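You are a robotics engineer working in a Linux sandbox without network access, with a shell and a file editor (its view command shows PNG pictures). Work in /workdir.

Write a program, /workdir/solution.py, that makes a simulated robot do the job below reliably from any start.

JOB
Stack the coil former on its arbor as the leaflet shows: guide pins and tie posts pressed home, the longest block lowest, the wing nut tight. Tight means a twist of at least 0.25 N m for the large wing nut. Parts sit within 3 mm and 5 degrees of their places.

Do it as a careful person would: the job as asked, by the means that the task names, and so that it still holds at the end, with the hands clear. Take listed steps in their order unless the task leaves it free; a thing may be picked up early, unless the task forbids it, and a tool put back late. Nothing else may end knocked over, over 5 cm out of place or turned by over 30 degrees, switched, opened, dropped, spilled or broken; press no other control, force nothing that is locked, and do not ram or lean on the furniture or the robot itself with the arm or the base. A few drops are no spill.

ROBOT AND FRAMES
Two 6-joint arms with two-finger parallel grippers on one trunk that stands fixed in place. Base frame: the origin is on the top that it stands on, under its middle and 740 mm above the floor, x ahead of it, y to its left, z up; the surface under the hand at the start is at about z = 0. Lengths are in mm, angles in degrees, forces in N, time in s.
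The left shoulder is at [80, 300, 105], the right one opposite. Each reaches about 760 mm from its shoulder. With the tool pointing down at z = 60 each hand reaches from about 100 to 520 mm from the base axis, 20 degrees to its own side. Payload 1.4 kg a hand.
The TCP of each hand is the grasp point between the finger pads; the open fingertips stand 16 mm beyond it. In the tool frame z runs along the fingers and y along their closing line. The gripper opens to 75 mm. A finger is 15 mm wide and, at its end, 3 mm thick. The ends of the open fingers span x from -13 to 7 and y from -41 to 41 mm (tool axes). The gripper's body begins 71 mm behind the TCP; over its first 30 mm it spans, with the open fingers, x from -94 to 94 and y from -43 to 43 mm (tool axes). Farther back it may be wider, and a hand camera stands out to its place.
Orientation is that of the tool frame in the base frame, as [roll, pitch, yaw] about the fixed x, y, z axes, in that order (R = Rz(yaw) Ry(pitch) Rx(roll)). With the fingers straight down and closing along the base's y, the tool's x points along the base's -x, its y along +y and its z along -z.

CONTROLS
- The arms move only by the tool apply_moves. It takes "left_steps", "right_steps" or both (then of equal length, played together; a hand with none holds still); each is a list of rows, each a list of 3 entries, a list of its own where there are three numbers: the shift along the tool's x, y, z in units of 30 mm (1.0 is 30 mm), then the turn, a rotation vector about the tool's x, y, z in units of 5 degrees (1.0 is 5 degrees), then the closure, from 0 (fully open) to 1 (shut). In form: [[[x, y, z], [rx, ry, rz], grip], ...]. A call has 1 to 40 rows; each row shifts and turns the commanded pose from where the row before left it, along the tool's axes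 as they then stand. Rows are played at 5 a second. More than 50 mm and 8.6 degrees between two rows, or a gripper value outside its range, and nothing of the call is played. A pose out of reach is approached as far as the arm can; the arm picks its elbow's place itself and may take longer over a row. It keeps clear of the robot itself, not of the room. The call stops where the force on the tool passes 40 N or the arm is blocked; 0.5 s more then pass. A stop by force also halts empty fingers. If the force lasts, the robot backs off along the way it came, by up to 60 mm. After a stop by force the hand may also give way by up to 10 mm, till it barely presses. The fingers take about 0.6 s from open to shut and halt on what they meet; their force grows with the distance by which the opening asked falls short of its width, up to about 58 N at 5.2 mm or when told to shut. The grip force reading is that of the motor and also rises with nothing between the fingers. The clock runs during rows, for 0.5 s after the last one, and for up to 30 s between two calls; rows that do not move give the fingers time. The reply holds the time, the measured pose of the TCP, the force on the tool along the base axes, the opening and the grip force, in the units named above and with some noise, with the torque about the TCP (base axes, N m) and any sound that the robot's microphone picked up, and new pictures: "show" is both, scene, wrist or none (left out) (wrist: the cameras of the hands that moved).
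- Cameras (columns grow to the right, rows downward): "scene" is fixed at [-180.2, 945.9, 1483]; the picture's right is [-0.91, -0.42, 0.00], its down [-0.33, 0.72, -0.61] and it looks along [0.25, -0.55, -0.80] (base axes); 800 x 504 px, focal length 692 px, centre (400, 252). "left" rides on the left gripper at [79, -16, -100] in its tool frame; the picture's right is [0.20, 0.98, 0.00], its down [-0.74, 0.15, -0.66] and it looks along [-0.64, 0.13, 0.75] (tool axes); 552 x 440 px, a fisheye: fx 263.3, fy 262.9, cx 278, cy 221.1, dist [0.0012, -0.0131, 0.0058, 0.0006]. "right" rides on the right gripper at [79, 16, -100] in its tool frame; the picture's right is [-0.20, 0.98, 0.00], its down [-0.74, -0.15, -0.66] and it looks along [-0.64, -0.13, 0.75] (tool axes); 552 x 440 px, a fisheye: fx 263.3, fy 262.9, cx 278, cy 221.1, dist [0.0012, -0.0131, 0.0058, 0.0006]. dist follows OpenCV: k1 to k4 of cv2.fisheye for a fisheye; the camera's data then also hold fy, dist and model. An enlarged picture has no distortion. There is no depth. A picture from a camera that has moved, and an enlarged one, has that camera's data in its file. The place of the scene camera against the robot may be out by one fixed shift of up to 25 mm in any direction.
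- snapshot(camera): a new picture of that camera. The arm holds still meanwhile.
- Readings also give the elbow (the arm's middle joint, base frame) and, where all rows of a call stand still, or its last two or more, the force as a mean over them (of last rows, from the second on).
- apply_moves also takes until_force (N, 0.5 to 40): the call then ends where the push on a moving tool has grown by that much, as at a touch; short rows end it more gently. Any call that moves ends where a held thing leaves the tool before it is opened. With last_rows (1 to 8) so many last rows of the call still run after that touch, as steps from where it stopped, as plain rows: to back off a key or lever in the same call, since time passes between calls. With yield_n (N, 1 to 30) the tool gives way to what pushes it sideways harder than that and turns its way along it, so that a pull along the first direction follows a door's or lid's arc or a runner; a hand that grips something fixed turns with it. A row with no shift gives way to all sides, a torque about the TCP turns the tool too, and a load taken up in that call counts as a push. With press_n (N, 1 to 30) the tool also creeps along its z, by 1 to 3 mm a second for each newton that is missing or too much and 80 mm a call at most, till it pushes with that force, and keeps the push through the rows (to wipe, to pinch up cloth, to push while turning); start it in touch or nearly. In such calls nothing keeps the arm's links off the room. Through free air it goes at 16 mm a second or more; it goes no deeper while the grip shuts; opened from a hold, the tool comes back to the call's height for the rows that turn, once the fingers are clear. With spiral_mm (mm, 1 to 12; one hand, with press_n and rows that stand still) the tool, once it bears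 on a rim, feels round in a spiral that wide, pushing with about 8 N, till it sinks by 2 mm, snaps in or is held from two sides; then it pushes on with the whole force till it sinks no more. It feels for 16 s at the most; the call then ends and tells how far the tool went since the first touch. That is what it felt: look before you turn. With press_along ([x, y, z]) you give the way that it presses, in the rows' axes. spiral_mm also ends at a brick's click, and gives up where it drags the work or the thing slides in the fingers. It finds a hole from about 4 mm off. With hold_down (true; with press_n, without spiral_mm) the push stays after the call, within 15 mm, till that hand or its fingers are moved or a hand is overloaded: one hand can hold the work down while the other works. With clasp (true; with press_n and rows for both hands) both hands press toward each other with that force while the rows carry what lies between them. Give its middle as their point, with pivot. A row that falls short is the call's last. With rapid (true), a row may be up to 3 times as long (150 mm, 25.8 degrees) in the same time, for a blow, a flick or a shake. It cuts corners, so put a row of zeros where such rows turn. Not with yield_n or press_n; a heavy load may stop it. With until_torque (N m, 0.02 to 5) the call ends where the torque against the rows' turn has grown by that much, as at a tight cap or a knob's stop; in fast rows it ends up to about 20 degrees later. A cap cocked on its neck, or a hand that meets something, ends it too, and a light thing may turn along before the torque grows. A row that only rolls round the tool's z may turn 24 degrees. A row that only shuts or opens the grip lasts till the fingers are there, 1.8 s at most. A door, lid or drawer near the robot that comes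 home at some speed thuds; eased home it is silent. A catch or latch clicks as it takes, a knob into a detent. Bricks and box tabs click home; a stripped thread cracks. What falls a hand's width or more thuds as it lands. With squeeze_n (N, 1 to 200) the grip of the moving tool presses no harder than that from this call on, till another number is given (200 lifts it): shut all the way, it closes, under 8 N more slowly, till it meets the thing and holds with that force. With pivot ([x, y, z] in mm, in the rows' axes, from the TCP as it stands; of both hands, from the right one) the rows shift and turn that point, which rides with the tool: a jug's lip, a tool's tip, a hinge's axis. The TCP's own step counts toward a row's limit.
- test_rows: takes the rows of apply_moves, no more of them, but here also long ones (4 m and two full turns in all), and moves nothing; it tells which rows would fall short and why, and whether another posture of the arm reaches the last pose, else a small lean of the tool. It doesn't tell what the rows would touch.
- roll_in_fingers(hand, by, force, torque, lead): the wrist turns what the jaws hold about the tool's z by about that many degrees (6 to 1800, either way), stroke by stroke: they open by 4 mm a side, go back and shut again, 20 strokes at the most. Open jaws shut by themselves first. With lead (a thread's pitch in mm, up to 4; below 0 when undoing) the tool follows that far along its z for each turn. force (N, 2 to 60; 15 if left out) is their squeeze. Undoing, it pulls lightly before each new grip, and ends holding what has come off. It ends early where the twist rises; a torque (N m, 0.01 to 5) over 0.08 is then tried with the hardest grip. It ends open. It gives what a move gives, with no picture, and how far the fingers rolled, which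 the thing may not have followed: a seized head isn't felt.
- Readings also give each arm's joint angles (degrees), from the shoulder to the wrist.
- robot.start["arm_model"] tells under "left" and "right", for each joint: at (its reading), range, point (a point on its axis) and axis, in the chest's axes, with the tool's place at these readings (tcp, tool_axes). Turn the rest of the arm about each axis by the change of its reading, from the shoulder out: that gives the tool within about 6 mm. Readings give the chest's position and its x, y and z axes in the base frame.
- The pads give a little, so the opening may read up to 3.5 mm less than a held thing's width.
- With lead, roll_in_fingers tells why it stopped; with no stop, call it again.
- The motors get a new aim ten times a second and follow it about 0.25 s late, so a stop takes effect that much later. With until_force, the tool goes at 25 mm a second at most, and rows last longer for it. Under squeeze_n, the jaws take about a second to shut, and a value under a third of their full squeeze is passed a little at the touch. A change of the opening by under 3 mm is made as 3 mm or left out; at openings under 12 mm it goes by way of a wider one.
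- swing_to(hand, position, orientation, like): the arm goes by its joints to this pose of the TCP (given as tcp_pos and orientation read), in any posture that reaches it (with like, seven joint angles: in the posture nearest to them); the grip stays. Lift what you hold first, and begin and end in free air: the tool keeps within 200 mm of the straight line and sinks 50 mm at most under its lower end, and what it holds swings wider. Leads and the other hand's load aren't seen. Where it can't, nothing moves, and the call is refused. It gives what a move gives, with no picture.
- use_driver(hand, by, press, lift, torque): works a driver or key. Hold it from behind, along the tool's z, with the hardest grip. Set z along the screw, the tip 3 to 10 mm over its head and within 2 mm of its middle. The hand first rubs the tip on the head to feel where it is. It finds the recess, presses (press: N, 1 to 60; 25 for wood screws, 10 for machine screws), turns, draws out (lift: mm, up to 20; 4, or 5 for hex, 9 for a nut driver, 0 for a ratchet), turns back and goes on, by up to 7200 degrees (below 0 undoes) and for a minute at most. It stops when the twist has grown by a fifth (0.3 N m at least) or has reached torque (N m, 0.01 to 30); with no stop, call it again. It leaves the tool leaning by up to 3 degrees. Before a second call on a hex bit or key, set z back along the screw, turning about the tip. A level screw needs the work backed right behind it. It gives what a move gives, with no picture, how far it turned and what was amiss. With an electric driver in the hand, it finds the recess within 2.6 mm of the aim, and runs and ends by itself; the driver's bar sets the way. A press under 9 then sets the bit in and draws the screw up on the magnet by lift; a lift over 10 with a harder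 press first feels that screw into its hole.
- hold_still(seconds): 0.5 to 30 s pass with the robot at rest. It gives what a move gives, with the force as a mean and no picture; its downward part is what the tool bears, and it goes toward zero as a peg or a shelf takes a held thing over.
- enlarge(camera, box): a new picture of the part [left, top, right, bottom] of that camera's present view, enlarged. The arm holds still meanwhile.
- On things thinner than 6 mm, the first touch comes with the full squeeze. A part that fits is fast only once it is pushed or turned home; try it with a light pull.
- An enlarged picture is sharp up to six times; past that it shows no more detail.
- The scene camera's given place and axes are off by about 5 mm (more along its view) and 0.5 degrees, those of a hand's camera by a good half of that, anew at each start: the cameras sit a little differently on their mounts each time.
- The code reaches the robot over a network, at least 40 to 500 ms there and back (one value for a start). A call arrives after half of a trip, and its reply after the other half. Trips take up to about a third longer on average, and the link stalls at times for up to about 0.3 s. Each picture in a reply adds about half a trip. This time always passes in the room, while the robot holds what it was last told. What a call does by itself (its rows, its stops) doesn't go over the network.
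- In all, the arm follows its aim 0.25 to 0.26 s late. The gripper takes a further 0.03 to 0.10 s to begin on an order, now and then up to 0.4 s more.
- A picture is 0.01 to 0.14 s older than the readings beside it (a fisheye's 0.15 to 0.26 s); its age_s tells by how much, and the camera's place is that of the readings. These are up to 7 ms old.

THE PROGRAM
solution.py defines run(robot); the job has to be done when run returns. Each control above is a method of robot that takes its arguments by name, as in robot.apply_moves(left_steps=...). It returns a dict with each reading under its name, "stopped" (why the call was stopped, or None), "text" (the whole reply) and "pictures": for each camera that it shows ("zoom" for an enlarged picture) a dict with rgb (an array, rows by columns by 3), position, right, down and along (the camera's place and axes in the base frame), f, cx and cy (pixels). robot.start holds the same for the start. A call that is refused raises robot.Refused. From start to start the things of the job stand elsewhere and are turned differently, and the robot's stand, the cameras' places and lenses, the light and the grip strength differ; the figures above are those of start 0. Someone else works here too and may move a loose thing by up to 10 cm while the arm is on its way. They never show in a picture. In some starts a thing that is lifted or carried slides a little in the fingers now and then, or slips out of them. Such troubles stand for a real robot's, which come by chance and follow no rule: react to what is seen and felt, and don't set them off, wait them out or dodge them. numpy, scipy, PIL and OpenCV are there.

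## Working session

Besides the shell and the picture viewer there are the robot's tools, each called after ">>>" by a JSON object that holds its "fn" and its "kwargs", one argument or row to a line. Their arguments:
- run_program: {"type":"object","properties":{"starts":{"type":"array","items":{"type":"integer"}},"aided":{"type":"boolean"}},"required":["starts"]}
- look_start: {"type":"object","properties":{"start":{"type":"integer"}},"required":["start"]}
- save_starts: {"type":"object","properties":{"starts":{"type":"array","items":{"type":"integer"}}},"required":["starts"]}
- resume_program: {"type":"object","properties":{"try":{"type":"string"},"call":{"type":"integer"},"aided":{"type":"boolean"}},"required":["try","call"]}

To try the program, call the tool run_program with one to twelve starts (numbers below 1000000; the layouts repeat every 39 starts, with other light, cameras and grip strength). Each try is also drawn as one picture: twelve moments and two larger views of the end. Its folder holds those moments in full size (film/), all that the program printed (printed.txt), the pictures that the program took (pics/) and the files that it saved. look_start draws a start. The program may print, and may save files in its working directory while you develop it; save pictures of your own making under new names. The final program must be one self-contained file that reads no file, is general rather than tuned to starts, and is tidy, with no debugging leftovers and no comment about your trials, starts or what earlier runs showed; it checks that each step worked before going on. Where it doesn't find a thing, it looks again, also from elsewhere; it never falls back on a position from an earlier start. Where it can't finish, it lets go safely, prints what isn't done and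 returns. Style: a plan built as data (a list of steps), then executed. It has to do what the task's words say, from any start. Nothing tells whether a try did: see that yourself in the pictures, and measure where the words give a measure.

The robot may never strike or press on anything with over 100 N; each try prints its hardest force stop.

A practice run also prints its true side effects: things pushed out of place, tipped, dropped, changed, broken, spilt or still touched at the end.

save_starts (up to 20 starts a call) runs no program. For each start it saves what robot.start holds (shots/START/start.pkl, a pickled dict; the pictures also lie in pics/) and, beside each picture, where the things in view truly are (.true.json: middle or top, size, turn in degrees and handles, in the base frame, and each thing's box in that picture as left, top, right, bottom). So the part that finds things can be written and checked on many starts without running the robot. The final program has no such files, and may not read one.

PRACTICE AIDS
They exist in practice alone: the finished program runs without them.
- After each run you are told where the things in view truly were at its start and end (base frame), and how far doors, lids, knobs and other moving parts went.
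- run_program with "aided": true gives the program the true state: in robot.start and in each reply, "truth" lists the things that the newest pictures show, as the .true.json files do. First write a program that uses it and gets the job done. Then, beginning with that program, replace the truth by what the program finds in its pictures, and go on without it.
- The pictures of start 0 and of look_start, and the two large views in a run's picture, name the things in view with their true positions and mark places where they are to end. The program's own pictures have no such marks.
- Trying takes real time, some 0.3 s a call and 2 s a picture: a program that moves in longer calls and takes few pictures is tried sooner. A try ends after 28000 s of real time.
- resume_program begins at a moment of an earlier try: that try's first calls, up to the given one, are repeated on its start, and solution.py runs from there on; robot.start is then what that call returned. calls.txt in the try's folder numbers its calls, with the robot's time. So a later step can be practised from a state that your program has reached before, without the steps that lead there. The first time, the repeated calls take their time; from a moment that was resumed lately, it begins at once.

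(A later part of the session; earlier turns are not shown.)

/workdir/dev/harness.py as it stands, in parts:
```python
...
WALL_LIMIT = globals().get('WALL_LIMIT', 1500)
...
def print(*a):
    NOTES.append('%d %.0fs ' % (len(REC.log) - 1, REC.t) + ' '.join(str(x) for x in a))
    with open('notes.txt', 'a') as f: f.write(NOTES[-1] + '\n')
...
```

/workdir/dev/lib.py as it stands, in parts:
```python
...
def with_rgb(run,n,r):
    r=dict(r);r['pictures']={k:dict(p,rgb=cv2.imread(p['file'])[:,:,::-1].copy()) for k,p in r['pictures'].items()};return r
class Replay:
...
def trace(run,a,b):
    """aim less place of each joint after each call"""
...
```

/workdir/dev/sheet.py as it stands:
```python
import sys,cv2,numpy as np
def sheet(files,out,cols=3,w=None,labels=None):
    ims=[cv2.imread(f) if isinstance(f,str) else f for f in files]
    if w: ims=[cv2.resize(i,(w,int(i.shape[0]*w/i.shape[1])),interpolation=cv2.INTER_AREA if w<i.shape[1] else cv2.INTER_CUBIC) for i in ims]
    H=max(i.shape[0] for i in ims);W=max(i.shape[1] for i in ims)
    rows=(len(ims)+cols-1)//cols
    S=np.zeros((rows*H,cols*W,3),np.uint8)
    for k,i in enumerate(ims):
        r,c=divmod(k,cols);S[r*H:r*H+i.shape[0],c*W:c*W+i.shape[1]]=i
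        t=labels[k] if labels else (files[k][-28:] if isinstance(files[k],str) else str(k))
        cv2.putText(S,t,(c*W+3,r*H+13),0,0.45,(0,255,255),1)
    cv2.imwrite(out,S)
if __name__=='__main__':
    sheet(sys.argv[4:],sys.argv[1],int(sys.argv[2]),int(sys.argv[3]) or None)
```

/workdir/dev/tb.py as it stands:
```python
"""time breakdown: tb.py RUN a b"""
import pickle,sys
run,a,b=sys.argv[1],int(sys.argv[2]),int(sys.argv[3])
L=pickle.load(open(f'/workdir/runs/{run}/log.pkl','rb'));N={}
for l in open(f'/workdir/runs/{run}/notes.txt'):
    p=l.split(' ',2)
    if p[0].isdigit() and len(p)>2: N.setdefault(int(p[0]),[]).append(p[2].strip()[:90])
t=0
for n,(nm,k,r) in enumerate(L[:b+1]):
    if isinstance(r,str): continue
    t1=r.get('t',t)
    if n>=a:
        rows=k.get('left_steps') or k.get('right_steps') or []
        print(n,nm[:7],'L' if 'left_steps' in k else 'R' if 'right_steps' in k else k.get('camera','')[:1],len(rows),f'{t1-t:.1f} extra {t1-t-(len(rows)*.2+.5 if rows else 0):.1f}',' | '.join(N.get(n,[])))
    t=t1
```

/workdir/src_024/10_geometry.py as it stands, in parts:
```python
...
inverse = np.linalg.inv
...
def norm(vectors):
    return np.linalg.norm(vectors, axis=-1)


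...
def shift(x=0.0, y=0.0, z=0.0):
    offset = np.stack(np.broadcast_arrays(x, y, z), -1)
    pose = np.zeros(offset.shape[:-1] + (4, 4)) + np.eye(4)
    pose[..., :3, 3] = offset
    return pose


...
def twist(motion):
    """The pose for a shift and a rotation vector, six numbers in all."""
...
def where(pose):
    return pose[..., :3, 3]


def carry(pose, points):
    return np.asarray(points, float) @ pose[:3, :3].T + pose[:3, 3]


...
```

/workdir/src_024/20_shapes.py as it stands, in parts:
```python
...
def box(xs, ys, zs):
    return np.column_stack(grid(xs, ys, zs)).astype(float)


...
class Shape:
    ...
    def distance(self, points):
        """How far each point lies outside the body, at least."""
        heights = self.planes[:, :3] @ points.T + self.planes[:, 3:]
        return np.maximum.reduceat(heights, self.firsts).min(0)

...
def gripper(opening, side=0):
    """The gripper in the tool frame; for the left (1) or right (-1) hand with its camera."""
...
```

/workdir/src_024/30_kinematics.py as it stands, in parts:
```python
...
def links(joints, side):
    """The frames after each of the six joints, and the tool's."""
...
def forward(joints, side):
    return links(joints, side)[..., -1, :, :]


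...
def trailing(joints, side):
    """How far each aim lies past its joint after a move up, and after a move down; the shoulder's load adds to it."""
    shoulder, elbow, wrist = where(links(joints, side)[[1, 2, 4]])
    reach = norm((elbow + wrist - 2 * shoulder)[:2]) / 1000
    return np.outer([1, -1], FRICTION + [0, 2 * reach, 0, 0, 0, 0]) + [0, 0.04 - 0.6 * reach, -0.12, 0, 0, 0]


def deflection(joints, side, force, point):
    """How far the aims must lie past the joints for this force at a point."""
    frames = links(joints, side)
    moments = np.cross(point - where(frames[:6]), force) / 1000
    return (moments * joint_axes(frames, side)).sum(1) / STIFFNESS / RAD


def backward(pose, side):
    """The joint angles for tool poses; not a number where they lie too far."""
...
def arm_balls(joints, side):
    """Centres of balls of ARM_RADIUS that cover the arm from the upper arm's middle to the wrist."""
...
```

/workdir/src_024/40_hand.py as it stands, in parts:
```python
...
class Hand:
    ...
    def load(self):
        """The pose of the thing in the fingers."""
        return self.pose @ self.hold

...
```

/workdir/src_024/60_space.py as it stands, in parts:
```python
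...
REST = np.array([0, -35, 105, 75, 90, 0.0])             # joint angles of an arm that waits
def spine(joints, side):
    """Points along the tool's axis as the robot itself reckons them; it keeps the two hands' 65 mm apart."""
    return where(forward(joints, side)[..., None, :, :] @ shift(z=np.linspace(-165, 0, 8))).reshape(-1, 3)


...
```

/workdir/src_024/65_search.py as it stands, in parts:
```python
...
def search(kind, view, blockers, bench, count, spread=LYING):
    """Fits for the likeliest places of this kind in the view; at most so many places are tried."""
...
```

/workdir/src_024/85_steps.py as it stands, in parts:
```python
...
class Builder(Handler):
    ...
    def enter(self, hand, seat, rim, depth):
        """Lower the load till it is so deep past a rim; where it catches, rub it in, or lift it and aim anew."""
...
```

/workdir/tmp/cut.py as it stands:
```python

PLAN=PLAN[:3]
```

View /workdir/tmp/s.png

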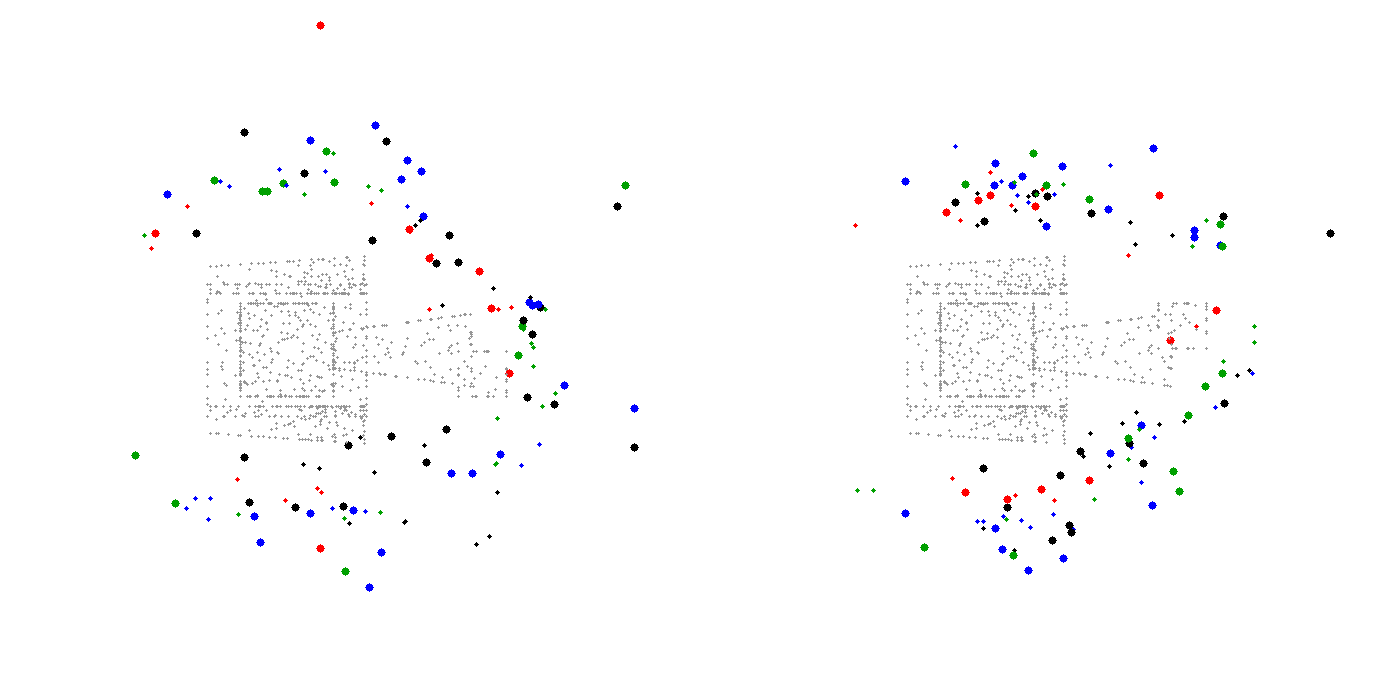

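```bash
cd /workdir; export OMP_NUM_THREADS=1; cat > tmp/pb.py <<'E'
exec(open('/workdir/dev/lib.py').read())
from scipy.optimize import least_squares
B=pickle.load(open('tmp/B.pkl','rb'))
own=[(b[1],b[2]) for b in B if b[2] is not None and b[4]<12 and 'body' in b[3] and b[0]=='own' and b[2][0]<90]
S=gripper(75)
rows=[]
for side,q in own:
    T=forward(q,side);F=links(q,side)
    up=where(F[1]@shift(z=np.arange(0,265,5)));P=carry(T,S.cloud)
    cam=carry(T,[(88,-16*side,-102)])
    rows.append((cdist(P,up).min(),cdist(cam,up).min(),side,*q,T[2,3]))
R=np.array(rows);R=R[(R[:,1]>52)]
np.set_printoptions(precision=0,threshold=99999)
print(np.histogram(R[:,0],np.arange(30,130,5)));print(R[R[:,0]>60][np.argsort(R[R[:,0]>60][:,3])])
E
python3 tmp/pb.py
```

```text
(array([ 2,  0,  7, 36, 45, 14,  9, 12, 17, 14, 10, 14,  7,  6,  7,  7,  5,  3,  5]), array([ 30,  35,  40,  45,  50,  55,  60,  65,  70,  75,  80,  85,  90,  95, 100, 105, 110, 115, 120, 125]))
[[ 101.   59.   -1.  -60.   -4.  147.   46.   88.   13.  -21.]
 [ 127.  124.    1.  -57.  -11.  148.   32.   73.  -46.  -17.]
 [ 129.  120.    1.  -55.   -6.  147.   31.   84.  -43.  -29.]
 [  68.  168.   -1.  -54.  -36.  153.   52.  112.   86.   22.]
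 [  62.  148.   -1.  -54.  -31.  166.   35.   52.  -79.  -28.]
 [ 103.  196.   -1.  -51.   -9.  159.   30.  127.   83.  -49.]
 [  88.  193.   -1.  -50.  -38.  159.   40.  101.   93.    8.]
 [  92.   57.   -1.  -49.  -27.  139.   66.  122.   34.   73.]
 [  83.  115.   -1.  -47.  -20.  149.   47.  120.  -45.   41.]
 [  79.  193.    1.  -47.  -37.  155.   47.  105.   97.   17.]
 [ 120.   56.    1.  -44.   -4.  134.   64.   63.  -10.   52.]
 [  66.  121.    1.  -43.  -13.  155.   47.   80.  -67.  -33.]
 [  86.  115.    1.  -42.  -24.  154.   41.  122.  -47.   37.]
 [  73.  182.   -1.  -42.  -10.  133.   77.   95.  -81.   61.]
 [ 127.   58.    1.  -41.   -9.  133.   61.  110.    3.   52.]
 [  72.  187.    1.  -39.   -9.  137.   74.  119.  107.   36.]
 [ 105.   54.   -1.  -38.   -5.  137.   66.  123.   28.   49.]
 [  90.   57.    1.  -38.   -1.  134.   67.  110.  -12.   47.]
 [  65.  186.   -1.  -37.  -35.  154.   53.   99.   95.   15.]
 [  90.  193.   -1.  -37.   -1.  152.   46.   89.  -98.  -47.]
 [ 106.   53.    1.  -37.  -29.  138.   61.   96.    9.   70.]
 [  85.  116.    1.  -36.  -27.  154.   40.   71.  -59.   -1.]
 [  86.  144.    1.  -35.   -4.  160.   33.  116.  -67.  -31.]
 [ 123.   56.   -1.  -35.  -25.  132.   69.   51.  -34.  111.]
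 [  64.   74.   -1.  -33.  -40.  159.   44.  120.   31.    9.]
 [ 127.  105.    1.  -32.  -17.  152.   26.   88.  -34.  -13.]
 [ 131.   67.   -1.  -30.  -20.  148.   35.   73.    2.   18.]
 [  94.   66.    1.  -27.  -23.  152.   42.   51.    6.   36.]
 [  69.  154.   -1.  -26.   -7.  151.   52.  121.   78.  -21.]
 [ 112.   54.    1.  -24.  -19.  135.   68.  127.   29.   83.]
 [ 114.   65.    1.  -19.  -32.  147.   44.  129.   23.   69.]
 [ 111.   53.    1.  -19.  -31.  137.   61.  107.   13.   84.]
 [ 100.   82.   -1.  -18.  -31.  156.   31.   84.  -32.    6.]
 [  63.  110.   -1.  -14.  -31.  167.   23.   93.   28.  -43.]
 [ 117.   61.    1.  -11.  -41.  139.   53.   56.  -35.  114.]
 [  67.  209.    1.   -8.   -3.  154.   55.   56.   90.   15.]
 [  76.   77.   -1.   -7.   -4.  157.   39.   89.   23.  -48.]
 [  70.  161.   -1.   -6.  -21.  159.   50.  126.  -77.   32.]
 [  78.   80.   -1.   -5.  -40.  160.   35.   67.  -38.    9.]
 [ 116.   58.    1.   -3.  -42.  134.   66.   55.  -37.  133.]
 [  69.   83.    1.   -2.  -49.  163.   33.   75.  -35.   15.]
 [  84.  100.   -1.   -1.  -23.  160.   28.   72.  -41.  -33.]
 [ 128.   71.   -1.   -1.  -37.  150.   32.  113.    8.   61.]
 [  60.   55.   -1.   -1.  -32.  147.   62.   54.    2.   69.]
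 [ 124.   58.   -1.   -0.  -15.  139.   53.   77.   -1.   38.]
 [  91.   74.   -1.    7.  -44.  154.   38.   68.   15.   52.]
 [  74.  189.   -1.    8.   -9.  156.   48.   81.   88.  -30.]
 [  63.  154.   -1.    9.   -3.  154.   52.   91.  -84.  -33.]
 [  98.   66.   -1.    9.  -21.  137.   60.  114.  -16.   74.]
 [  89.   60.    1.   11.  -16.  135.   70.   65.  -41.   63.]
 [ 126.   57.   -1.   12.   -7.  135.   58.   91.   -1.   29.]
 [  62.  135.    1.   13.  -18.  155.   53.   58.  -89.  -17.]
 [ 106.   65.    1.   15.  -40.  139.   54.  107.  -17.  106.]
 [  86.   61.   -1.   15.  -48.  141.   58.   80.  -33.  101.]
 [  80.  124.    1.   17.   -8.  160.   31.   85.   43.  -57.]
 [  71.  138.   -1.   19.  -34.  159.   46.   55.  -86.   -2.]
 [  71.  108.   -1.   20.  -14.  151.   49.  123.   53.   -6.]
 [  73.   93.    1.   20.  -37.  166.   23.   57.   20.    8.]
 [  69.  128.   -1.   20.  -35.  164.   25.  102.   42.  -23.]
 [  93.   58.   -1.   20.  -12.  139.   66.  121.   34.   48.]
 [ 104.   53.    1.   20.  -19.  138.   60.  102.   13.   48.]
 [  76.   94.    1.   22.  -19.  162.   29.   95.  -38.  -44.]
 [  71.  187.    1.   22.  -34.  165.   33.   51. -104.   -7.]
 [ 116.   60.    1.   23.  -44.  143.   49.  126.   24.  108.]
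 [ 103.   55.    1.   23.  -42.  134.   75.  128.   36.  131.]
 [  90.   61.   -1.   23.  -44.  142.   59.   52.  -50.  103.]
 [  72.  174.    1.   24.   -7.  140.   67.   66.   57.   54.]
 [  89.  159.   -1.   26.  -20.  157.   37.   58.   59.   18.]
 [ 128.   71.    1.   30.  -12.  152.   30.   65.    2.  -12.]
 [  81.  141.    1.   31.   -5.  147.   51.   53.   41.   34.]
 [ 113.   58.    1.   33.  -20.  146.   45.   69.    4.   27.]
 [  78.   78.    1.   33.  -41.  162.   29.   93.  -26.    3.]
 [ 109.   57.    1.   40.  -10.  144.   48.   96.   13.   -1.]
 [  70.   79.    1.   40.  -14.  154.   45.   65.   18.   -2.]
 [  90.  113.    1.   41.   -2.  159.   29.   56.   34.  -25.]
 [  87.  184.    1.   42.  -32.  160.   37.   51.   77.   53.]
 [  80.  189.    1.   45.  -13.  144.   59.   65.   66.   45.]
 [  70.  155.   -1.   45.   -6.  144.   60.   89.  -76.    1.]
 [  74.  165.    1.   47.  -42.  165.   32.   78.  -86.   -4.]
 [  77.  183.   -1.   48.  -14.  141.   66.   65.   60.   66.]
 [  77.  129.    1.   48.  -15.  147.   53.   53.   35.   55.]
 [  66.  183.   -1.   50.  -39.  152.   54.   98.   91.   33.]
 [ 106.   53.   -1.   53.  -42.  133.   68.  121.    1.  142.]
 [  86.  180.   -1.   53.   -7.  142.   62.   59.   57.   55.]
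 [ 125.   67.    1.   53.  -45.  152.   30.  104.  -10.   76.]
 [  95.   66.   -1.   54.  -34.  148.   44.   82.  -32.   44.]
 [ 105.   53.   -1.   54.  -26.  138.   60.  101.   13.   62.]
 [  95.  167.    1.   56.   -1.  145.   51.   51.   51.   37.]
 [  75.  151.    1.   56.   -8.  166.   20.   52.  -63.  -68.]
 [  72.  145.   -1.   56.  -11.  165.   25.   66.  -65.  -72.]
 [  63.  138.    1.   56.  -35.  148.   53.   68.   44.   62.]
 [ 104.  225.    1.   56.  -16.  151.   44.   55.   89.   45.]
 [  67.  133.   -1.   57.  -17.  150.   51.  102.  -61.    9.]
 [  78.  164.   -1.   58.  -12.  144.   58.   59.   51.   53.]
 [  80.  105.   -1.   59.  -33.  158.   36.   95.   36.   -3.]
 [  92.  168.    1.   61.   -9.  149.   43.  100.   67.  -26.]
 [ 122.   70.    1.   61.  -26.  153.   31.   76.    6.   11.]
 [ 135.   67.    1.   63.  -10.  146.   36.   53.  -17.   12.]
 [  72.  116.   -1.   64.  -45.  163.   29.   54.  -52.   23.]
 [  62.  146.   -1.   65.  -43.  152.   54.   86.  -80.   42.]
 [  78.  121.   -1.   65.   -7.  147.   49.   93.   44.  -15.]
 [ 133.   98.   -1.   67.   -6.  149.   29.   70.  -30.  -30.]
 [  78.  235.   -1.   68.  -12.  137.   68.   87.  104.   35.]
 [ 132.   58.    1.   68.  -40.  136.   56.   61.  -22.  122.]
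 [  96.  172.   -1.   68.  -35.  156.   38.   71.   67.   38.]
 [  81.   66.    1.   70.  -36.  148.   49.  107.  -26.   56.]
 [  84.  103.   -1.   71.  -15.  135.   65.   70.   21.   68.]
 [  73.  145.   -1.   71.  -14.  164.   31.  113.  -71.  -30.]
 [ 110.   64.   -1.   71.  -11.  148.   40.   88.   12.  -16.]
 [ 120.   63.    1.   71.  -20.  146.   41.  102.   12.   14.]
 [  86.   58.    1.   71.   -6.  133.   71.   85.    6.   55.]
 [  74.  175.   -1.   73.   -8.  163.   38.  129.   87.  -54.]
 [  85.  137.    1.   74.  -25.  149.   45.   84.  -66.   12.]
 [  81.   97.   -1.   76.   -9.  132.   70.   97.  -35.   61.]
 [  86.  169.    1.   76.   -4.  135.   74.   53. -110.   37.]
 [  75.   86.   -1.   78.  -25.  141.   62.   66.   16.   69.]
 [  73.  193.   -1.   78.  -32.  145.   59.   88.   83.   51.]
 [ 102.  121.   -1.   79.   -8.  144.   45.   85.  -52.   -9.]
 [  91.   60.    1.   80.  -24.  141.   56.   77.  -33.   44.]
 [  70.   69.    1.   81.  -47.  150.   49.  109.  -28.   71.]
 [  79.  177.    1.   81.  -24.  134.   74.   73.  -99.   73.]
 [ 106.   61.   -1.   81.  -12.  140.   56.   53.  -43.   38.]
 [  98.  161.    1.   82.  -11.  142.   53.   63.  -82.    7.]
 [  68.  190.   -1.   83.  -27.  169.   22.  120. -107.    1.]
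 [  67.  165.   -1.   85.  -41.  149.   58.   71.  -98.   53.]
 [ 106.   57.   -1.   85.  -29.  133.   67.  128.   -1.  124.]
 [ 255.  334.   -1.   86.  -13.  113.   32.   62.   89.  243.]
 [ 162.  275.    1.   86.  -13.  115.   75.  113.  102.  129.]
 [ 192.  160.    1.   87.  -14.  136.   28.  101.   23.   57.]
 [ 179.  104.    1.   87.   -8.  131.   44.  100.   -7.   44.]
 [ 180.  138.    1.   88.  -14.  117.   63.   65.   13.  143.]
 [  80.  186.    1.   88.  -38.  152.   49.  102.  -92.   51.]
 [  82.  158.   -1.   88.  -43.  154.   42.   88.   64.   43.]
 [ 196.  133.    1.   89.   -1.  135.   28.  115.  -16.   19.]
 [ 182.  119.   -1.   89.  -12.  131.   42.  100.  -17.   65.]]
```

```bash
cd /workdir; export OMP_NUM_THREADS=1; cat > tmp/pb.py <<'E'
exec(open('/workdir/dev/lib.py').read())
from scipy.optimize import least_squares
B=pickle.load(open('tmp/B.pkl','rb'))
own=[(b[1],b[2]) for b in B if b[2] is not None and b[4]<12 and 'body' in b[3] and b[0]=='own' and b[2][0]<80]
S=gripper(75)
P=[];U=[];C=[];UC=[]
for side,q in own:
    T=forward(q,side);F=links(q,side);m=[1,side,1]
    up=where(F[1]@shift(z=np.arange(0,265,5)));p=carry(T,S.cloud);cam=carry(T,[(88,-16*side,-102)])
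    P.append(p*m);C.append(cam*m);U.append(cdist(p,up).min());UC.append(cdist(cam,up).min())
P,C,U,UC=map(np.array,(P,C,U,UC))
def bx(P,x): return norm(np.maximum(abs(P-[x[0],x[1],-100])-[x[2],x[3],x[4]+100],0)).min(1)
def parts(x): return np.array([U-x[5],UC-x[6],bx(P,x)-x[7],bx(C,x)-x[8]])
for x0 in ([60,300,50,50,60,52,53,20,20],[60,300,20,20,30,52,53,50,50],[80,300,40,40,20,52,53,30,30]):
    r=least_squares(lambda x:parts(x).min(0),x0,loss='soft_l1',f_scale=3);e=parts(r.x).min(0)
    print(r.x.round(),np.percentile(e,[2,10,50,90,98]).round(),np.bincount(parts(r.x).argmin(0)))
E
python3 tmp/pb.py
```

```text
[ 93. 314. 137. 134. 187.  33.  41.  -0.  -0.] [0. 0. 0. 0. 0.] [  0   0 226   3]
[ 105.  287.   65.  181.  175.   56.   59. -125. -105.] [-14.  -9.  -1.  27.  46.] [167  62]
[ 142.  310.  102.  226.  177.   56.   59. -189.  -75.] [-14.  -9.  -1.  27.  46.] [167  62]
```

View /workdir/start0/pics/000_scene.png

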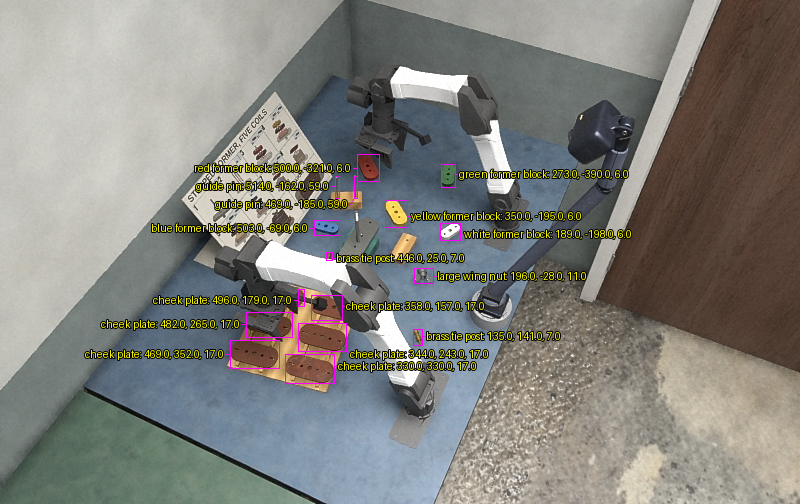

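```bash
cd /workdir; export OMP_NUM_THREADS=1; python3 - <<'E'
s=open('tmp/pb.py').read()
s=s[:s.index('def bx')]+'''
def bx(P,x):
    d=abs(P-[x[0],x[1],x[9]])-[x[2],x[3],x[4]];return (norm(np.maximum(d,0))+np.minimum(d.max(-1),0)).min(1)
def parts(x): return np.array([U-x[5],UC-x[6],bx(P,x)-x[7],bx(C,x)-x[8]])
for x0 in ([60,300,36,100,10,52,53,20,20,10],[60,300,20,20,30,52,53,50,50,30],[60,300,1,80,1,52,53,60,60,30]):
    r=least_squares(lambda x:parts(x).min(0),x0,loss='soft_l1',f_scale=3,bounds=([0,250,0,0,0,40,40,5,5,-30],[100,350,80,150,80,60,60,100,100,100]));e=parts(r.x).min(0)
    print(r.x.round(),np.percentile(e,[2,10,50,90,98]).round(),np.bincount(parts(r.x).argmin(0)))
'''
open('tmp/pb.py','w').write(s)
E
python3 tmp/pb.py
```

```text
[ 56. 298.  34.  99.   0.  50.  57.  13.  26.  44.] [-10.  -8.  -0.   7.  10.] [84 50 72 23]
[ 70. 296.  32. 105.   0.  50.  57.   5.  18.  53.] [-12.  -5.  -1.   6.  11.] [83 50 74 22]
[ 64. 297.  20.  92.   0.  50.  57.  19.  31.  44.] [-13.  -8.  -0.   7.  10.] [80 50 76 23]
```

```bash
cd /workdir; export OMP_NUM_THREADS=1; cat > tmp/pc.py <<'E'
exec(open('/workdir/dev/lib.py').read())
B=pickle.load(open('tmp/B.pkl','rb'))
np.set_printoptions(precision=0)
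def terms(side,q,oth,op=75):
    T=forward(q,side);F=links(q,side);S=gripper(op,side);d=lambda p:S.distance(carry(inverse(T),p)).min()
    up=where(F[1]@shift(z=np.arange(0,265,33)));foot=box((30,90),side*np.arange(205,400,38),(0,));arm=arm_balls(q,side)
    mast=where(shift(-15,0,np.arange(30,800,40)));ob=arm_balls(oth,-side);oc=carry(forward(oth,-side),gripper(75,-side).cloud)
    oup=np.vstack([where(links(oth,-side)[1]@shift(z=np.arange(0,140,33))),foot*[1,-1,1]])
    return np.array([d(up)-55,d(foot)-55,d(mast)-55,cdist(arm,mast).min()-106,d(ob)-55,cdist(arm,ob).min()-106,d(oc),cdist(arm,oc).min()-48,cdist(spine(q,side),spine(oth,-side)).min()-65,d(oup)-55])
for key in('body','other arm'):
  for tag in('own','other'):
    L=[b for b in B if b[2] is not None and b[4]<15 and key in b[3] and b[0]==tag and forward(b[2],b[1])[2,3]>-10]
    if not L: continue
    E=np.array([terms(b[1],b[2],b[6]) for b in L]);print(key,tag,len(L))
    for k in range(10):
        m=E.argmin(1)==k
        if m.any(): print('  ',k,m.sum(),np.percentile(E[m,k],[0,10,50,90,100]))
for side,q,op in((1,[-29,-35,144,43,63,-33],74),(1,[-25,-29,143,43,73,-26],74),(1,[109,-24,148,62,121,-67],31),(-1,[104,-29,141,70,120,102],50),(1,[69,40,66,39,106,16],46)):
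    print(terms(side,np.array(q,float),REST,op),terms(side,np.array(q,float),REST,75).min())
E
python3 tmp/pc.py
```

```text
body own 309
   0 180 [-37. -31. -15.  -4.   1.]
   1 106 [-54. -32. -18.  -6.   3.]
   2 22 [-62. -59. -49. -17. -13.]
   3 1 [-75. -75. -75. -75. -75.]
body other 102
   2 37 [-72. -62. -46. -15.   9.]
   3 63 [-97. -91. -75. -56.  -5.]
   9 2 [-17. -15. -10.  -6.  -4.]
other arm other 39
   3 13 [-97. -89. -62. -31.   2.]
   4 12 [-28. -25. -18.   7.  12.]
   6 3 [-6. -0. 24. 39. 43.]
   8 2 [-28. -27. -23. -20. -19.]
   9 9 [-24. -22. -15.   5.  15.]
[ -8.  10. 208. 134. 495. 431. 511. 478. 604. 453.] -7.570018235473981
[-19.  10. 185. 150. 453. 449. 492. 493. 609. 441.] -18.82939310761037
[ 18.   4.  43.  55. 281. 354. 323. 387. 430. 251.] -2.4580768735711658
[ 19. -14.  36.  62. 281. 360. 330. 385. 448. 250.] -13.590941876049698
[150. 230.  94.  72.  78. 111.  18.  53. 103.  69.] 18.453329778431794
```

```bash
cd /workdir
sed -n '/MARK 4/,$p' runs/024_start190/notes.txt | cut -c1-150 | head -60
```

```text
193 387s MARK 4
193 387s choose plate left 11 lean 40 [ 6. -0. 15.] at [343. 383.  15.]
197 400s   again 0.85 [ 6.5 -4.3 -0.9 -1.1  0.   0. ]
202 409s   load 0.86 [-0.8  0.3  0.  -0.2  0.1  0.1] w 55.1
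202 409s placing 15 low 17
207 420s   load 0.62 [ 2.5  0.3  0.9  0.3  0.4 -1.2] w 54.9 at [ -4.    5.3 142.9   1.3   0.5  -0.1] F -1.77
211 425s   load 0.58 [-0.3 -0.3  0.6 -0.5 -0.1 -0.8] w 54.9 at [ -2.5   2.  122.4   0.2   0.3   0.7] F 0.52
214 429s   load 0.57 [-0.3  0.1 -0.1 -0.2  0.1 -0.2] w 54.9 at [ -2.9   1.2 119.4  -0.6   0.6   0. ] F 2.13
214 429s   rub 3
219 442s   load 0.54 [ 0.2  0.1 -0.1  0.1 -0.1  0. ] w 54.9 at [ -1.    2.3 119.1   0.1   0.1  -0.2] F 1.03
219 442s   rub 5
223 454s   load 0.55 [ 0.2  0.5 -0.3 -0.1  0.2  0.1] w 54.9 at [ -1.1   2.4 119.3  -0.2   0.    0.1] F 0.74
227 460s   load 0.51 [-0.5 -0.3  0.   0.  -0.1 -0.1] w 54.9 at [  1.    5.  120.8   0.8  -0.6   0.1] F 0.24
230 464s   load 0.53 [ 0.2 -0.4  0.4 -0.   0.1  0.1] w 54.9 at [ -2.7   2.7 119.3  -0.3   0.8  -0.3] F 1.92
230 464s   rub 3
235 476s   load 0.52 [ 0.2  0.5 -0.6 -0.1  0.1 -0.2] w 54.9 at [ -1.9   1.9 119.2  -0.2   0.   -0. ] F 0.17
235 476s   rub 5
239 488s   load 0.56 [ 0.5  0.7 -0.2  0.1  0.2  0.3] w 54.9 at [ -2.5   1.8 119.4  -0.3  -0.   -0.5] F 0.4
243 494s   load 0.55 [-0.4 -1.2  0.6 -0.1 -0.1  0. ] w 54.9 at [ -3.    1.4 122.6  -0.3   0.2   0.1] F 0.81
246 498s   load 0.54 [-0.5 -0.  -0.2 -0.   0.  -0.2] w 54.9 at [ -3.4   1.  119.4  -0.8   0.7   0. ] F 1.68
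246 498s   rub 3
251 511s   load 0.52 [ 1.   1.2 -0.6  0.   0.1 -0. ] w 54.9 at [ -1.1   1.4 119.3  -0.2   0.   -0.2] F 1.19
251 511s   rub 5
255 523s   load 0.51 [-0.   0.3  0.1 -0.1  0.1 -0.3] w 54.9 at [ -2.5   1.7 119.2  -0.1  -0.    0.4] F 1.5
259 528s   load 0.53 [-0.8 -0.7  0.1  0.1 -0.1  0.3] w 54.9 at [ -1.9   2.9 119.2   0.2  -0.2  -0.4] F -0.03
262 532s   load 0.58 [ 0.  -0.8  0.8  0.1  0.   0.3] w 54.9 at [ -3.7   2.9 119.5  -0.7   0.8  -0.9] F 1.78
262 532s   rub 3
267 546s   load 0.5 [ 0.8  1.5 -1.  -0.   0.1 -0.3] w 54.9 at [ -1.1   3.4 119.4   0.3  -0.3  -0.3] F 0.64
267 546s   rub 5
271 558s   load 0.48 [-0.4 -0.6  0.2 -0.1 -0.  -0.2] w 54.9 at [ -2.6   3.2 119.3   0.2  -0.1   0.3] F 0.77
271 558s Setback: the plate does not go on.
273 562s   load 0.78 [-1.2 -0.8  0.9  0.7 -0.2  2.2] w 54.9
273 562s placing 15 low 17
279 572s   load 0.67 [ 0.9 -0.6 -0.1 -0.1  0.3 -0.2] w 54.9 at [ -2.1   3.6 144.8   0.1  -0.3   0.2] F -2.04
283 576s   load 0.69 [-0.2 -0.3  1.  -0.1 -0.2 -0.5] w 54.9 at [ -3.8   1.9 122.5   0.1   0.3   0.1] F 0.97
286 579s   load 0.71 [-0.7  0.1 -0.3  0.1 -0.1  0.4] w 54.9 at [ -3.8   2.6 119.1  -0.8   0.7  -1. ] F 1.63
286 579s   rub 3
291 592s   load 0.69 [ 0.9  1.1 -0.7 -0.1  0.2 -0.3] w 54.9 at [ -1.6   2.2 118.9  -0.1  -0.2  -0.2] F 0.99
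291 592s   rub 5
295 603s   load 0.74 [ 0.2  0.5 -0.5  0.   0.1  0.1] w 54.9 at [ -2.5   2.2 119.   -0.1   0.1  -0.4] F 0.73
299 607s   load 0.7 [-0.4 -1.1  1.1 -0.  -0.1  0.2] w 54.9 at [ -2.    1.5 123.   -0.2   0.    0. ] F 0.79
302 610s   load 0.67 [-0.4 -0.4  0.   0.2 -0.  -0. ] w 54.9 at [ -3.3   1.5 119.   -0.4   0.7  -0.5] F 2.24
302 610s   rub 3
307 622s   load 0.71 [ 0.3  1.  -1.  -0.2  0.1 -0.2] w 54.9 at [ -2.4   1.6 119.    0.4  -0.2  -0.2] F 1.14
307 622s   rub 5
311 633s   load 0.73 [ 0.8  0.8 -0.2 -0.   0.2  0.1] w 54.9 at [ -1.7   2.2 119.    0.1  -0.3  -0.1] F 0.86
315 638s   load 0.7 [-0.9 -1.8  1.3  0.2 -0.2  0.2] w 54.9 at [ -1.9   2.3 124.2  -0.2   0.1  -0.2] F 0.93
318 641s   load 0.66 [-0.2 -0.  -0.2 -0.3  0.  -0.4] w 54.9 at [ -2.8   2.  119.1  -0.4   0.7   0.1] F 2.27
318 641s   rub 3
323 652s   load 0.71 [ 0.3  1.3 -1.1  0.1  0.   0.2] w 54.9 at [ -2.5   1.8 119.   -0.1  -0.3  -0.8] F 1.16
323 652s   rub 5
327 663s   load 0.77 [ 0.  -0.4  0.4  0.2  0.1  0. ] w 54.9 at [ -2.9   2.  119.   -0.3  -0.1  -0.2] F 0.42
331 668s   load 0.71 [-0.5 -1.1  0.9 -0.1 -0.1  0.2] w 54.9 at [ -3.2   3.2 124.2  -0.3   0.2  -0.4] F 1.09
334 671s   load 0.72 [ 0.1 -0.1 -0.3  0.   0.  -0.1] w 54.9 at [ -3.7   2.5 119.   -0.7   0.6  -0.3] F 2.08
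334 671s   rub 3
339 683s   load 0.71 [ 0.5  1.1 -0.4 -0.3  0.1 -0.3] w 54.9 at [ -2.3   2.7 118.9  -0.2   0.2  -0.1] F 0.57
339 683s   rub 5
343 694s   load 0.74 [ 0.2  0.4 -0.1  0.1  0.  -0. ] w 54.9 at [ -2.9   2.6 119.1   0.   -0.1  -0.5] F 1.07
343 694s Setback: the plate does not go on.
345 697s   load 0.79 [-1.1 -0.8  0.4 -0.1 -0.3  1. ] w 54.9
```

```bash
cd /workdir; export OMP_NUM_THREADS=1; python3 - <<'E'
import re
s=open('dev/lib.py').read()
s=s.replace("rgb=cv2.imread(p['file'])[:,:,::-1].copy())","rgb=cv2.imread(p['file'])[:,:,::-1].copy() if os.path.exists(p.get('file','')) else np.ones((440,552,3),np.uint8))")
open('dev/lib.py','w').write(s)
E
cat > tmp/a.py <<'E'
exec(open('/workdir/dev/lib.py').read())
trace('024_start190',196,232)
for k in (0,2,3,4):
    D=pickle.load(open(f'runs/024_start190/state_{k}.pkl','rb'));print(k,D['hands'][0]['extra_trail'].ravel())
E
python3 tmp/a.py
```

```text
196 l 17 q [-28.4 -10.9 131.6  33.1  59.2 -42.1] lag [-0.1 -0.7  0.5 -0.9 -0.8 -0.5] z 68.9 F [2. 0. 0.] w 75.0 
198 l 7 q [-29.8  -9.3 136.6  26.3  58.8 -44. ] lag [-0.1  0.8  0.6 -1.  -0.4 -0.4] z 43.1 F [1. 0. 0.] w 75.0 
199 l 8 q [-29.5  -7.7 139.1  21.9  59.1 -43.7] lag [ 0.6  0.8  0.3 -0.5  0.9  0.8] z 28.1 F [-1.  1.  1.] w 75.0 
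200 l 4 q [-29.5  -7.7 139.1  21.8  59.3 -43.3] lag [ 0.5  0.9  0.3 -0.4  0.7  0.3] z 28.1 F [-1.  1.  1.] w 55.1 
201 l 9 q [-29.2 -12.  132.9  32.3  59.7 -43.2] lag [ 0.2 -0.6 -1.6  0.8  0.3  0.2] z 67.4 F [ 1.  1. -2.] w 55.1 
203 l 25 q [ 38.6  27.7  55.   69.2  58.  -40.9] lag [-0.   1.8 -2.7  1.7 -0.1  0.4] z 211.1 F [-1.  2. -2.] w 54.9 
204 r 4 q [  0.4 -35.1 105.3  74.8  90.7   0.6] lag [-0.6 -0.5  0.6  0.8  0.4  0.3] z 238.5 F [0. 0. 0.] w 75.0 
205 r 14 q [ 65.   -6.   78.5  74.1 108.3 -11.4] lag [ 0.9  0.6 -0.8 -0.5  1.3 -0.3] z 284.0 F [-0. -1. -2.] w 75.0 
208 l 6 q [ 38.3  25.9  61.4  63.9  58.8 -41.8] lag [-0.4 -1.6  0.2 -0.6  0.7 -0.7] z 195.4 F [ 2. -2. -0.] w 54.9 
209 l 6 q [ 38.3  25.5  63.   62.8  58.9 -41.9] lag [-0.5 -1.4 -0.1 -0.5  0.6 -0.7] z 191.3 F [ 2. -1.  1.] w 54.9 
212 l 7 q [ 38.1  25.   64.8  61.4  58.2 -43. ] lag [-0.4 -0.9  0.7 -0.8 -0.6 -0.8] z 188.0 F [ 2. -2.  3.] w 54.9 
215 l 40 q [ 38.1  25.8  63.3  63.4  58.5 -43.3] lag [-0.5 -0.7  1.2  1.9  1.3 -0.7] z 187.3 F [ 2. -2.  3.] w 54.9 
216 l 1 q [ 38.1  25.8  63.3  63.4  58.5 -43.3] lag [-0.5 -0.7  1.2  1.9  1.3 -0.7] z 187.3 F [ 2. -2.  3.] w 54.9 
217 l 4 q [ 38.1  25.6  63.7  62.9  58.3 -43.2] lag [-0.2  0.3 -0.5  0.3 -0.  -0.2] z 187.3 F [-1. -0.  1.] w 54.9 
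220 l 38 q [ 38.1  25.1  64.5  62.3  58.6 -43. ] lag [-0.5 -0.1  0.2  1.1  1.4 -0.9] z 187.3 F [ 1. -1.  3.] w 54.9 
221 l 4 q [ 38.3  25.   64.5  62.1  58.6 -42.8] lag [-0.2  0.8 -1.2  0.9 -0.1 -0.5] z 187.4 F [0. 0. 1.] w 54.9 
224 l 5 q [ 38.2  25.8  61.6  64.   58.5 -42.9] lag [-0.5  1.6 -2.2  1.6 -1.2 -1. ] z 195.3 F [-2.  2. -2.] w 54.9 
225 l 6 q [ 38.2  25.8  62.7  64.5  58.5 -42.9] lag [-0.5  1.3 -0.2  1.2 -1.2 -0.9] z 188.6 F [-0.  0.  0.] w 54.9 
228 l 7 q [ 38.1  24.7  65.2  61.3  57.8 -43.1] lag [-0.4 -1.1  0.6 -0.9 -0.4 -0.9] z 187.9 F [ 1. -1.  3.] w 54.9 
231 l 40 q [ 38.2  25.4  64.1  62.4  58.6 -43.1] lag [-0.6 -0.3  0.5  2.9  1.3 -0.7] z 187.1 F [-0. -1.  3.] w 54.9 
232 l 1 q [ 38.2  25.4  64.1  62.4  58.6 -43.1] lag [-0.6 -0.3  0.5  2.9  1.3 -0.7] z 187.1 F [-1. -1.  5.] w 54.9 
0 [ 0.    0.06 -0.13 -0.02 -0.02  0.03 -0.01 -0.01 -0.03 -0.06  0.07 -0.03]
2 [-0.    0.09 -0.12 -0.04 -0.04 -0.   -0.01  0.06 -0.08 -0.05 -0.03 -0.06]
3 [ 0.    0.17 -0.13  0.05 -0.01  0.02  0.05  0.05 -0.21  0.01  0.01 -0.03]
4 [ 0.04  0.17 -0.14  0.04 -0.    0.07  0.08  0.11 -0.19  0.    0.01 -0.03]
```

```bash
cd /workdir; cat > dev/ent.py <<'E'
"""statistics of enter(): ent.py RUNPREFIX"""
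import glob,re,sys,numpy as np,collections
np.set_printoptions(precision=1,suppress=True,linewidth=200)
R=[]
for f in sorted(glob.glob(f'/workdir/runs/{sys.argv[1]}_*/notes.txt')):
    mark=None;seq=[];per=collections.Counter();off=[]
    for l in open(f):
        if 'MARK' in l: mark=l.split()[-1]
        m=re.search(r' at \[([^\]]*)\] F',l)
        if m: seq.append((mark,np.array(m[1].split(),float)))
        if ' rub ' in l: seq.append((mark,int(l.split()[-1])));per[mark]+=1
    for i,(mk,v) in enumerate(seq[:-1]):
        if mk in('0','1','13','14','15','c'): continue
        n=seq[i+1][1]
        if isinstance(n,int): continue
        if isinstance(v,int):
            p=seq[i-1][1];rim=120 if p[2]>110 else 98;R.append((f'rub{v}',rim,np.hypot(*p[:2]),n[2]<rim-4))
        elif (120.5<v[2]<127 or 98.5<v[2]<105) and (i==0 or not isinstance(seq[i-1][1],int)):
            rim=120 if v[2]>110 else 98
            if n[2]<v[2]: R.append(('drop',rim,np.hypot(*v[:2]),n[2]<rim-4))
    print(f.split('/')[-2][-3:],dict(per))
for k in('drop','rub3','rub5'):
    for rim in(120,98):
        print(k,rim,' '.join(f'{a}-{b}: {sum(r[3] for r in L)}/{len(L)}' for a,b in((0,.7),(.7,1.2),(1.2,1.7),(1.7,2.5),(2.5,9)) for L in[[r for r in R if r[:2]==(k,rim) and a<=r[2]<b]]))
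E
python3 dev/ent.py 024
```

```text
185 {'0': 1, '1': 1, '3': 1, '5': 4, '6': 1, '7': 1}
186 {'0': 1, '1': 1, '2': 1, '4': 2, '6': 3, '8': 2}
187 {'0': 1, '1': 1, '4': 2, '5': 1, '7': 1}
188 {'0': 1, '2': 2, '4': 2, '5': 1, '6': 3, '7': 1, '8': 2, '9': 2, '10': 1, '11': 1, '12': 1, '13': 1, '14': 7}
190 {'0': 2, '1': 1, '4': 66}
191 {'0': 1, '1': 1, '2': 1, '3': 1, '4': 1, '8': 3, '10': 1, '11': 1, '12': 1, '13': 1, '14': 1}
192 {'0': 1, '2': 1, '4': 2, '5': 1, '6': 1, '7': 1, '8': 1, '10': 1, '11': 2, '14': 7}
193 {'0': 1, '4': 1, '5': 1}
194 {'0': 2, '1': 1, '2': 6, '4': 1, '5': 1, '7': 1, '9': 1, '10': 2}
195 {'0': 1, '1': 1, '2': 1, '5': 2, '6': 3, '7': 2}
drop 120 0-0.7: 9/12 0.7-1.2: 8/12 1.2-1.7: 8/20 1.7-2.5: 5/18 2.5-9: 3/37
drop 98 0-0.7: 44/46 0.7-1.2: 19/25 1.2-1.7: 2/2 1.7-2.5: 0/0 2.5-9: 0/0
rub3 120 0-0.7: 6/6 0.7-1.2: 9/9 1.2-1.7: 9/12 1.7-2.5: 5/10 2.5-9: 11/45
rub3 98 0-0.7: 1/3 0.7-1.2: 7/8 1.2-1.7: 1/1 1.7-2.5: 0/0 2.5-9: 0/0
rub5 120 0-0.7: 0/0 0.7-1.2: 0/0 1.2-1.7: 4/5 1.7-2.5: 2/7 2.5-9: 0/30
rub5 98 0-0.7: 0/2 0.7-1.2: 0/1 1.2-1.7: 3/3 1.7-2.5: 0/0 2.5-9: 0/0
```

```bash
cd /workdir; export OMP_NUM_THREADS=1; cat > tmp/a.py <<'E'
exec(open('/workdir/dev/lib.py').read())
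def states(run):
    L=pickle.load(open(f'runs/{run}/log.pkl','rb'));aim={};S={}
    for n,(nm,k,r) in enumerate(L):
        if isinstance(r,str) or nm not in('apply_moves','swing_to'): continue
        name=k.get('hand') or ('left' if 'left_steps' in k else 'right');side=1 if name=='left' else -1
        P=shift(*r[name+'_tcp_pos']);P[:3,:3]=Rotation.from_euler('xyz',r[name+'_orientation'],degrees=True).as_matrix()
        if nm=='swing_to':
            T=shift(*k['position']);T[:3,:3]=Rotation.from_euler('xyz',k['orientation'],degrees=True).as_matrix()
        else:
            T=aim[name]
            for s,w,g in k[name+'_steps']: T=T@twist(np.r_[np.array(s)*30,np.array(w)*5])
        aim[name]=T;S[n]=(side,backward(P,side),backward(T,side),len(k.get(name+'_steps',[])))
    return S
A=[]
for s in (185,186,187,188,190,191,192,193,194,195):
    run=f'024_start{s}';S=states(run);E=[]
    for l in open(f'runs/{run}/notes.txt'):
        if 'MARK' in l: mk=l.split()[-1];D=pickle.load(open(f'runs/{run}/state_{mk}.pkl','rb'))
        m=re.search(r'load [\d.]+ \[([^\]]*)\].* at \[([^\]]*)\] F',l)
        if not m or mk in('0','1','13','14','15','c'): continue
        v=np.array(m[2].split(),float);dh=np.array(m[1].split(),float);n=int(l.split()[0])-2
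        if not 120.5<v[2]<127 or n not in S or n-1 not in S: continue
        side,q,aim,_=S[n];q0=S[n-1][1];ex=D['hands'][side<0]['extra_trail']
        tr=trailing(q,side)+ex+deflection(q,side,(0,0,.6),where(forward(q,side)))
        lag=aim-q;up=abs(lag-tr[0])<abs(lag-tr[1]);err=np.where(up,tr[0],tr[1])-lag
        E.append(np.r_[err,np.where(up,1,-1),q-q0,np.hypot(*v[:2]),norm(dh[:3]),int(mk)%2,norm((where(forward(q,side))-where(forward(q-err,side)))[:2])])
    E=np.array(E);A.append(E)
    print(s,len(E),'err mean',E[:,:6].mean(0),'sd',E[:,:6].std(0),'dir',E[:,6:12].mean(0).round(1),'off',E[:,18].mean().round(1),'dhold',E[:,19].mean().round(1),'track',E[:,21].mean().round(1))
A=np.vstack(A[:4]+A[5:])
for b in(0,1): E=A[A[:,20]==b];print('block' if b else 'plate',E[:,:6].mean(0),E[:,:6].std(0),'over',(E[:,:6]*E[:,6:12]).mean(0),E[:,18].mean())
E
python3 tmp/a.py
```

```text
185 7 err mean [-0.02 -0.13 -0.   -0.13 -0.02 -0.11] sd [0.18 0.18 0.25 0.2  0.16 0.11] dir [ 0.4 -0.7  1.  -1.  -0.1 -0.7] off 1.8 dhold 1.1 track 1.4
186 7 err mean [ 0.08 -0.31  0.05 -0.09 -0.08 -0.06] sd [0.17 0.3  0.46 0.39 0.21 0.15] dir [ 0.4  0.1  0.4 -0.4 -0.1  0.1] off 1.2 dhold 0.8 track 1.4
187 7 err mean [-0.04 -0.2   0.33 -0.09  0.06  0.11] sd [0.26 0.36 0.35 0.47 0.25 0.29] dir [-0.1 -0.4  1.  -0.4 -0.1 -0.4] off 1.6 dhold 0.9 track 2.6
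188 6 err mean [-0.08 -0.16 -0.14 -0.38 -0.03  0.12] sd [0.19 0.38 0.75 0.29 0.14 0.16] dir [-0.7 -1.   1.  -1.   0.   0.3] off 2.9 dhold 0.7 track 2.3
190 30 err mean [ 0.35 -0.02 -0.11 -0.11  0.16  0.37] sd [0.27 0.24 0.46 0.43 0.21 0.27] dir [-1.  -0.7  0.9 -0.7 -0.7 -0.9] off 3.6 dhold 1.6 track 3.0
191 12 err mean [ 0.01 -0.12 -0.16  0.05 -0.02 -0.05] sd [0.17 0.23 0.38 0.3  0.11 0.15] dir [ 0.5 -1.   1.  -1.   0.2  0.5] off 1.8 dhold 0.9 track 1.5
192 10 err mean [ 0.07 -0.35 -0.04 -0.09  0.08 -0.01] sd [0.1  0.42 0.51 0.4  0.15 0.17] dir [ 0.8 -1.   0.8 -0.8  0.8  0.6] off 1.6 dhold 1.0 track 1.9
193 7 err mean [-0.01 -0.34  0.19 -0.39 -0.09 -0.06] sd [0.15 0.21 0.52 0.21 0.2  0.13] dir [ 0.1 -0.4  0.7 -1.   0.1  0.4] off 1.3 dhold 1.0 track 1.7
194 8 err mean [-0.05 -0.07 -0.08 -0.1   0.07 -0.02] sd [0.15 0.18 0.23 0.19 0.19 0.27] dir [ 0.  -1.   1.  -1.  -0.2  1. ] off 1.5 dhold 0.9 track 1.1
195 6 err mean [-0.2  -0.27  0.04 -0.01 -0.19  0.03] sd [0.19 0.25 0.41 0.4  0.1  0.22] dir [-0.3 -0.3  0.7 -0.7  0.   0.7] off 1.2 dhold 1.2 track 1.6
plate [-0.06 -0.21 -0.11 -0.09 -0.03 -0.07] [0.18 0.3  0.5  0.38 0.15 0.19] over [0.12 0.16 0.01 0.17 0.06 0.01] 1.762409665087159
block [ 0.02 -0.22  0.13 -0.15  0.    0.05] [0.19 0.32 0.4  0.34 0.21 0.2 ] over [0.13 0.2  0.19 0.26 0.12 0.12] 1.5723011761662247
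```

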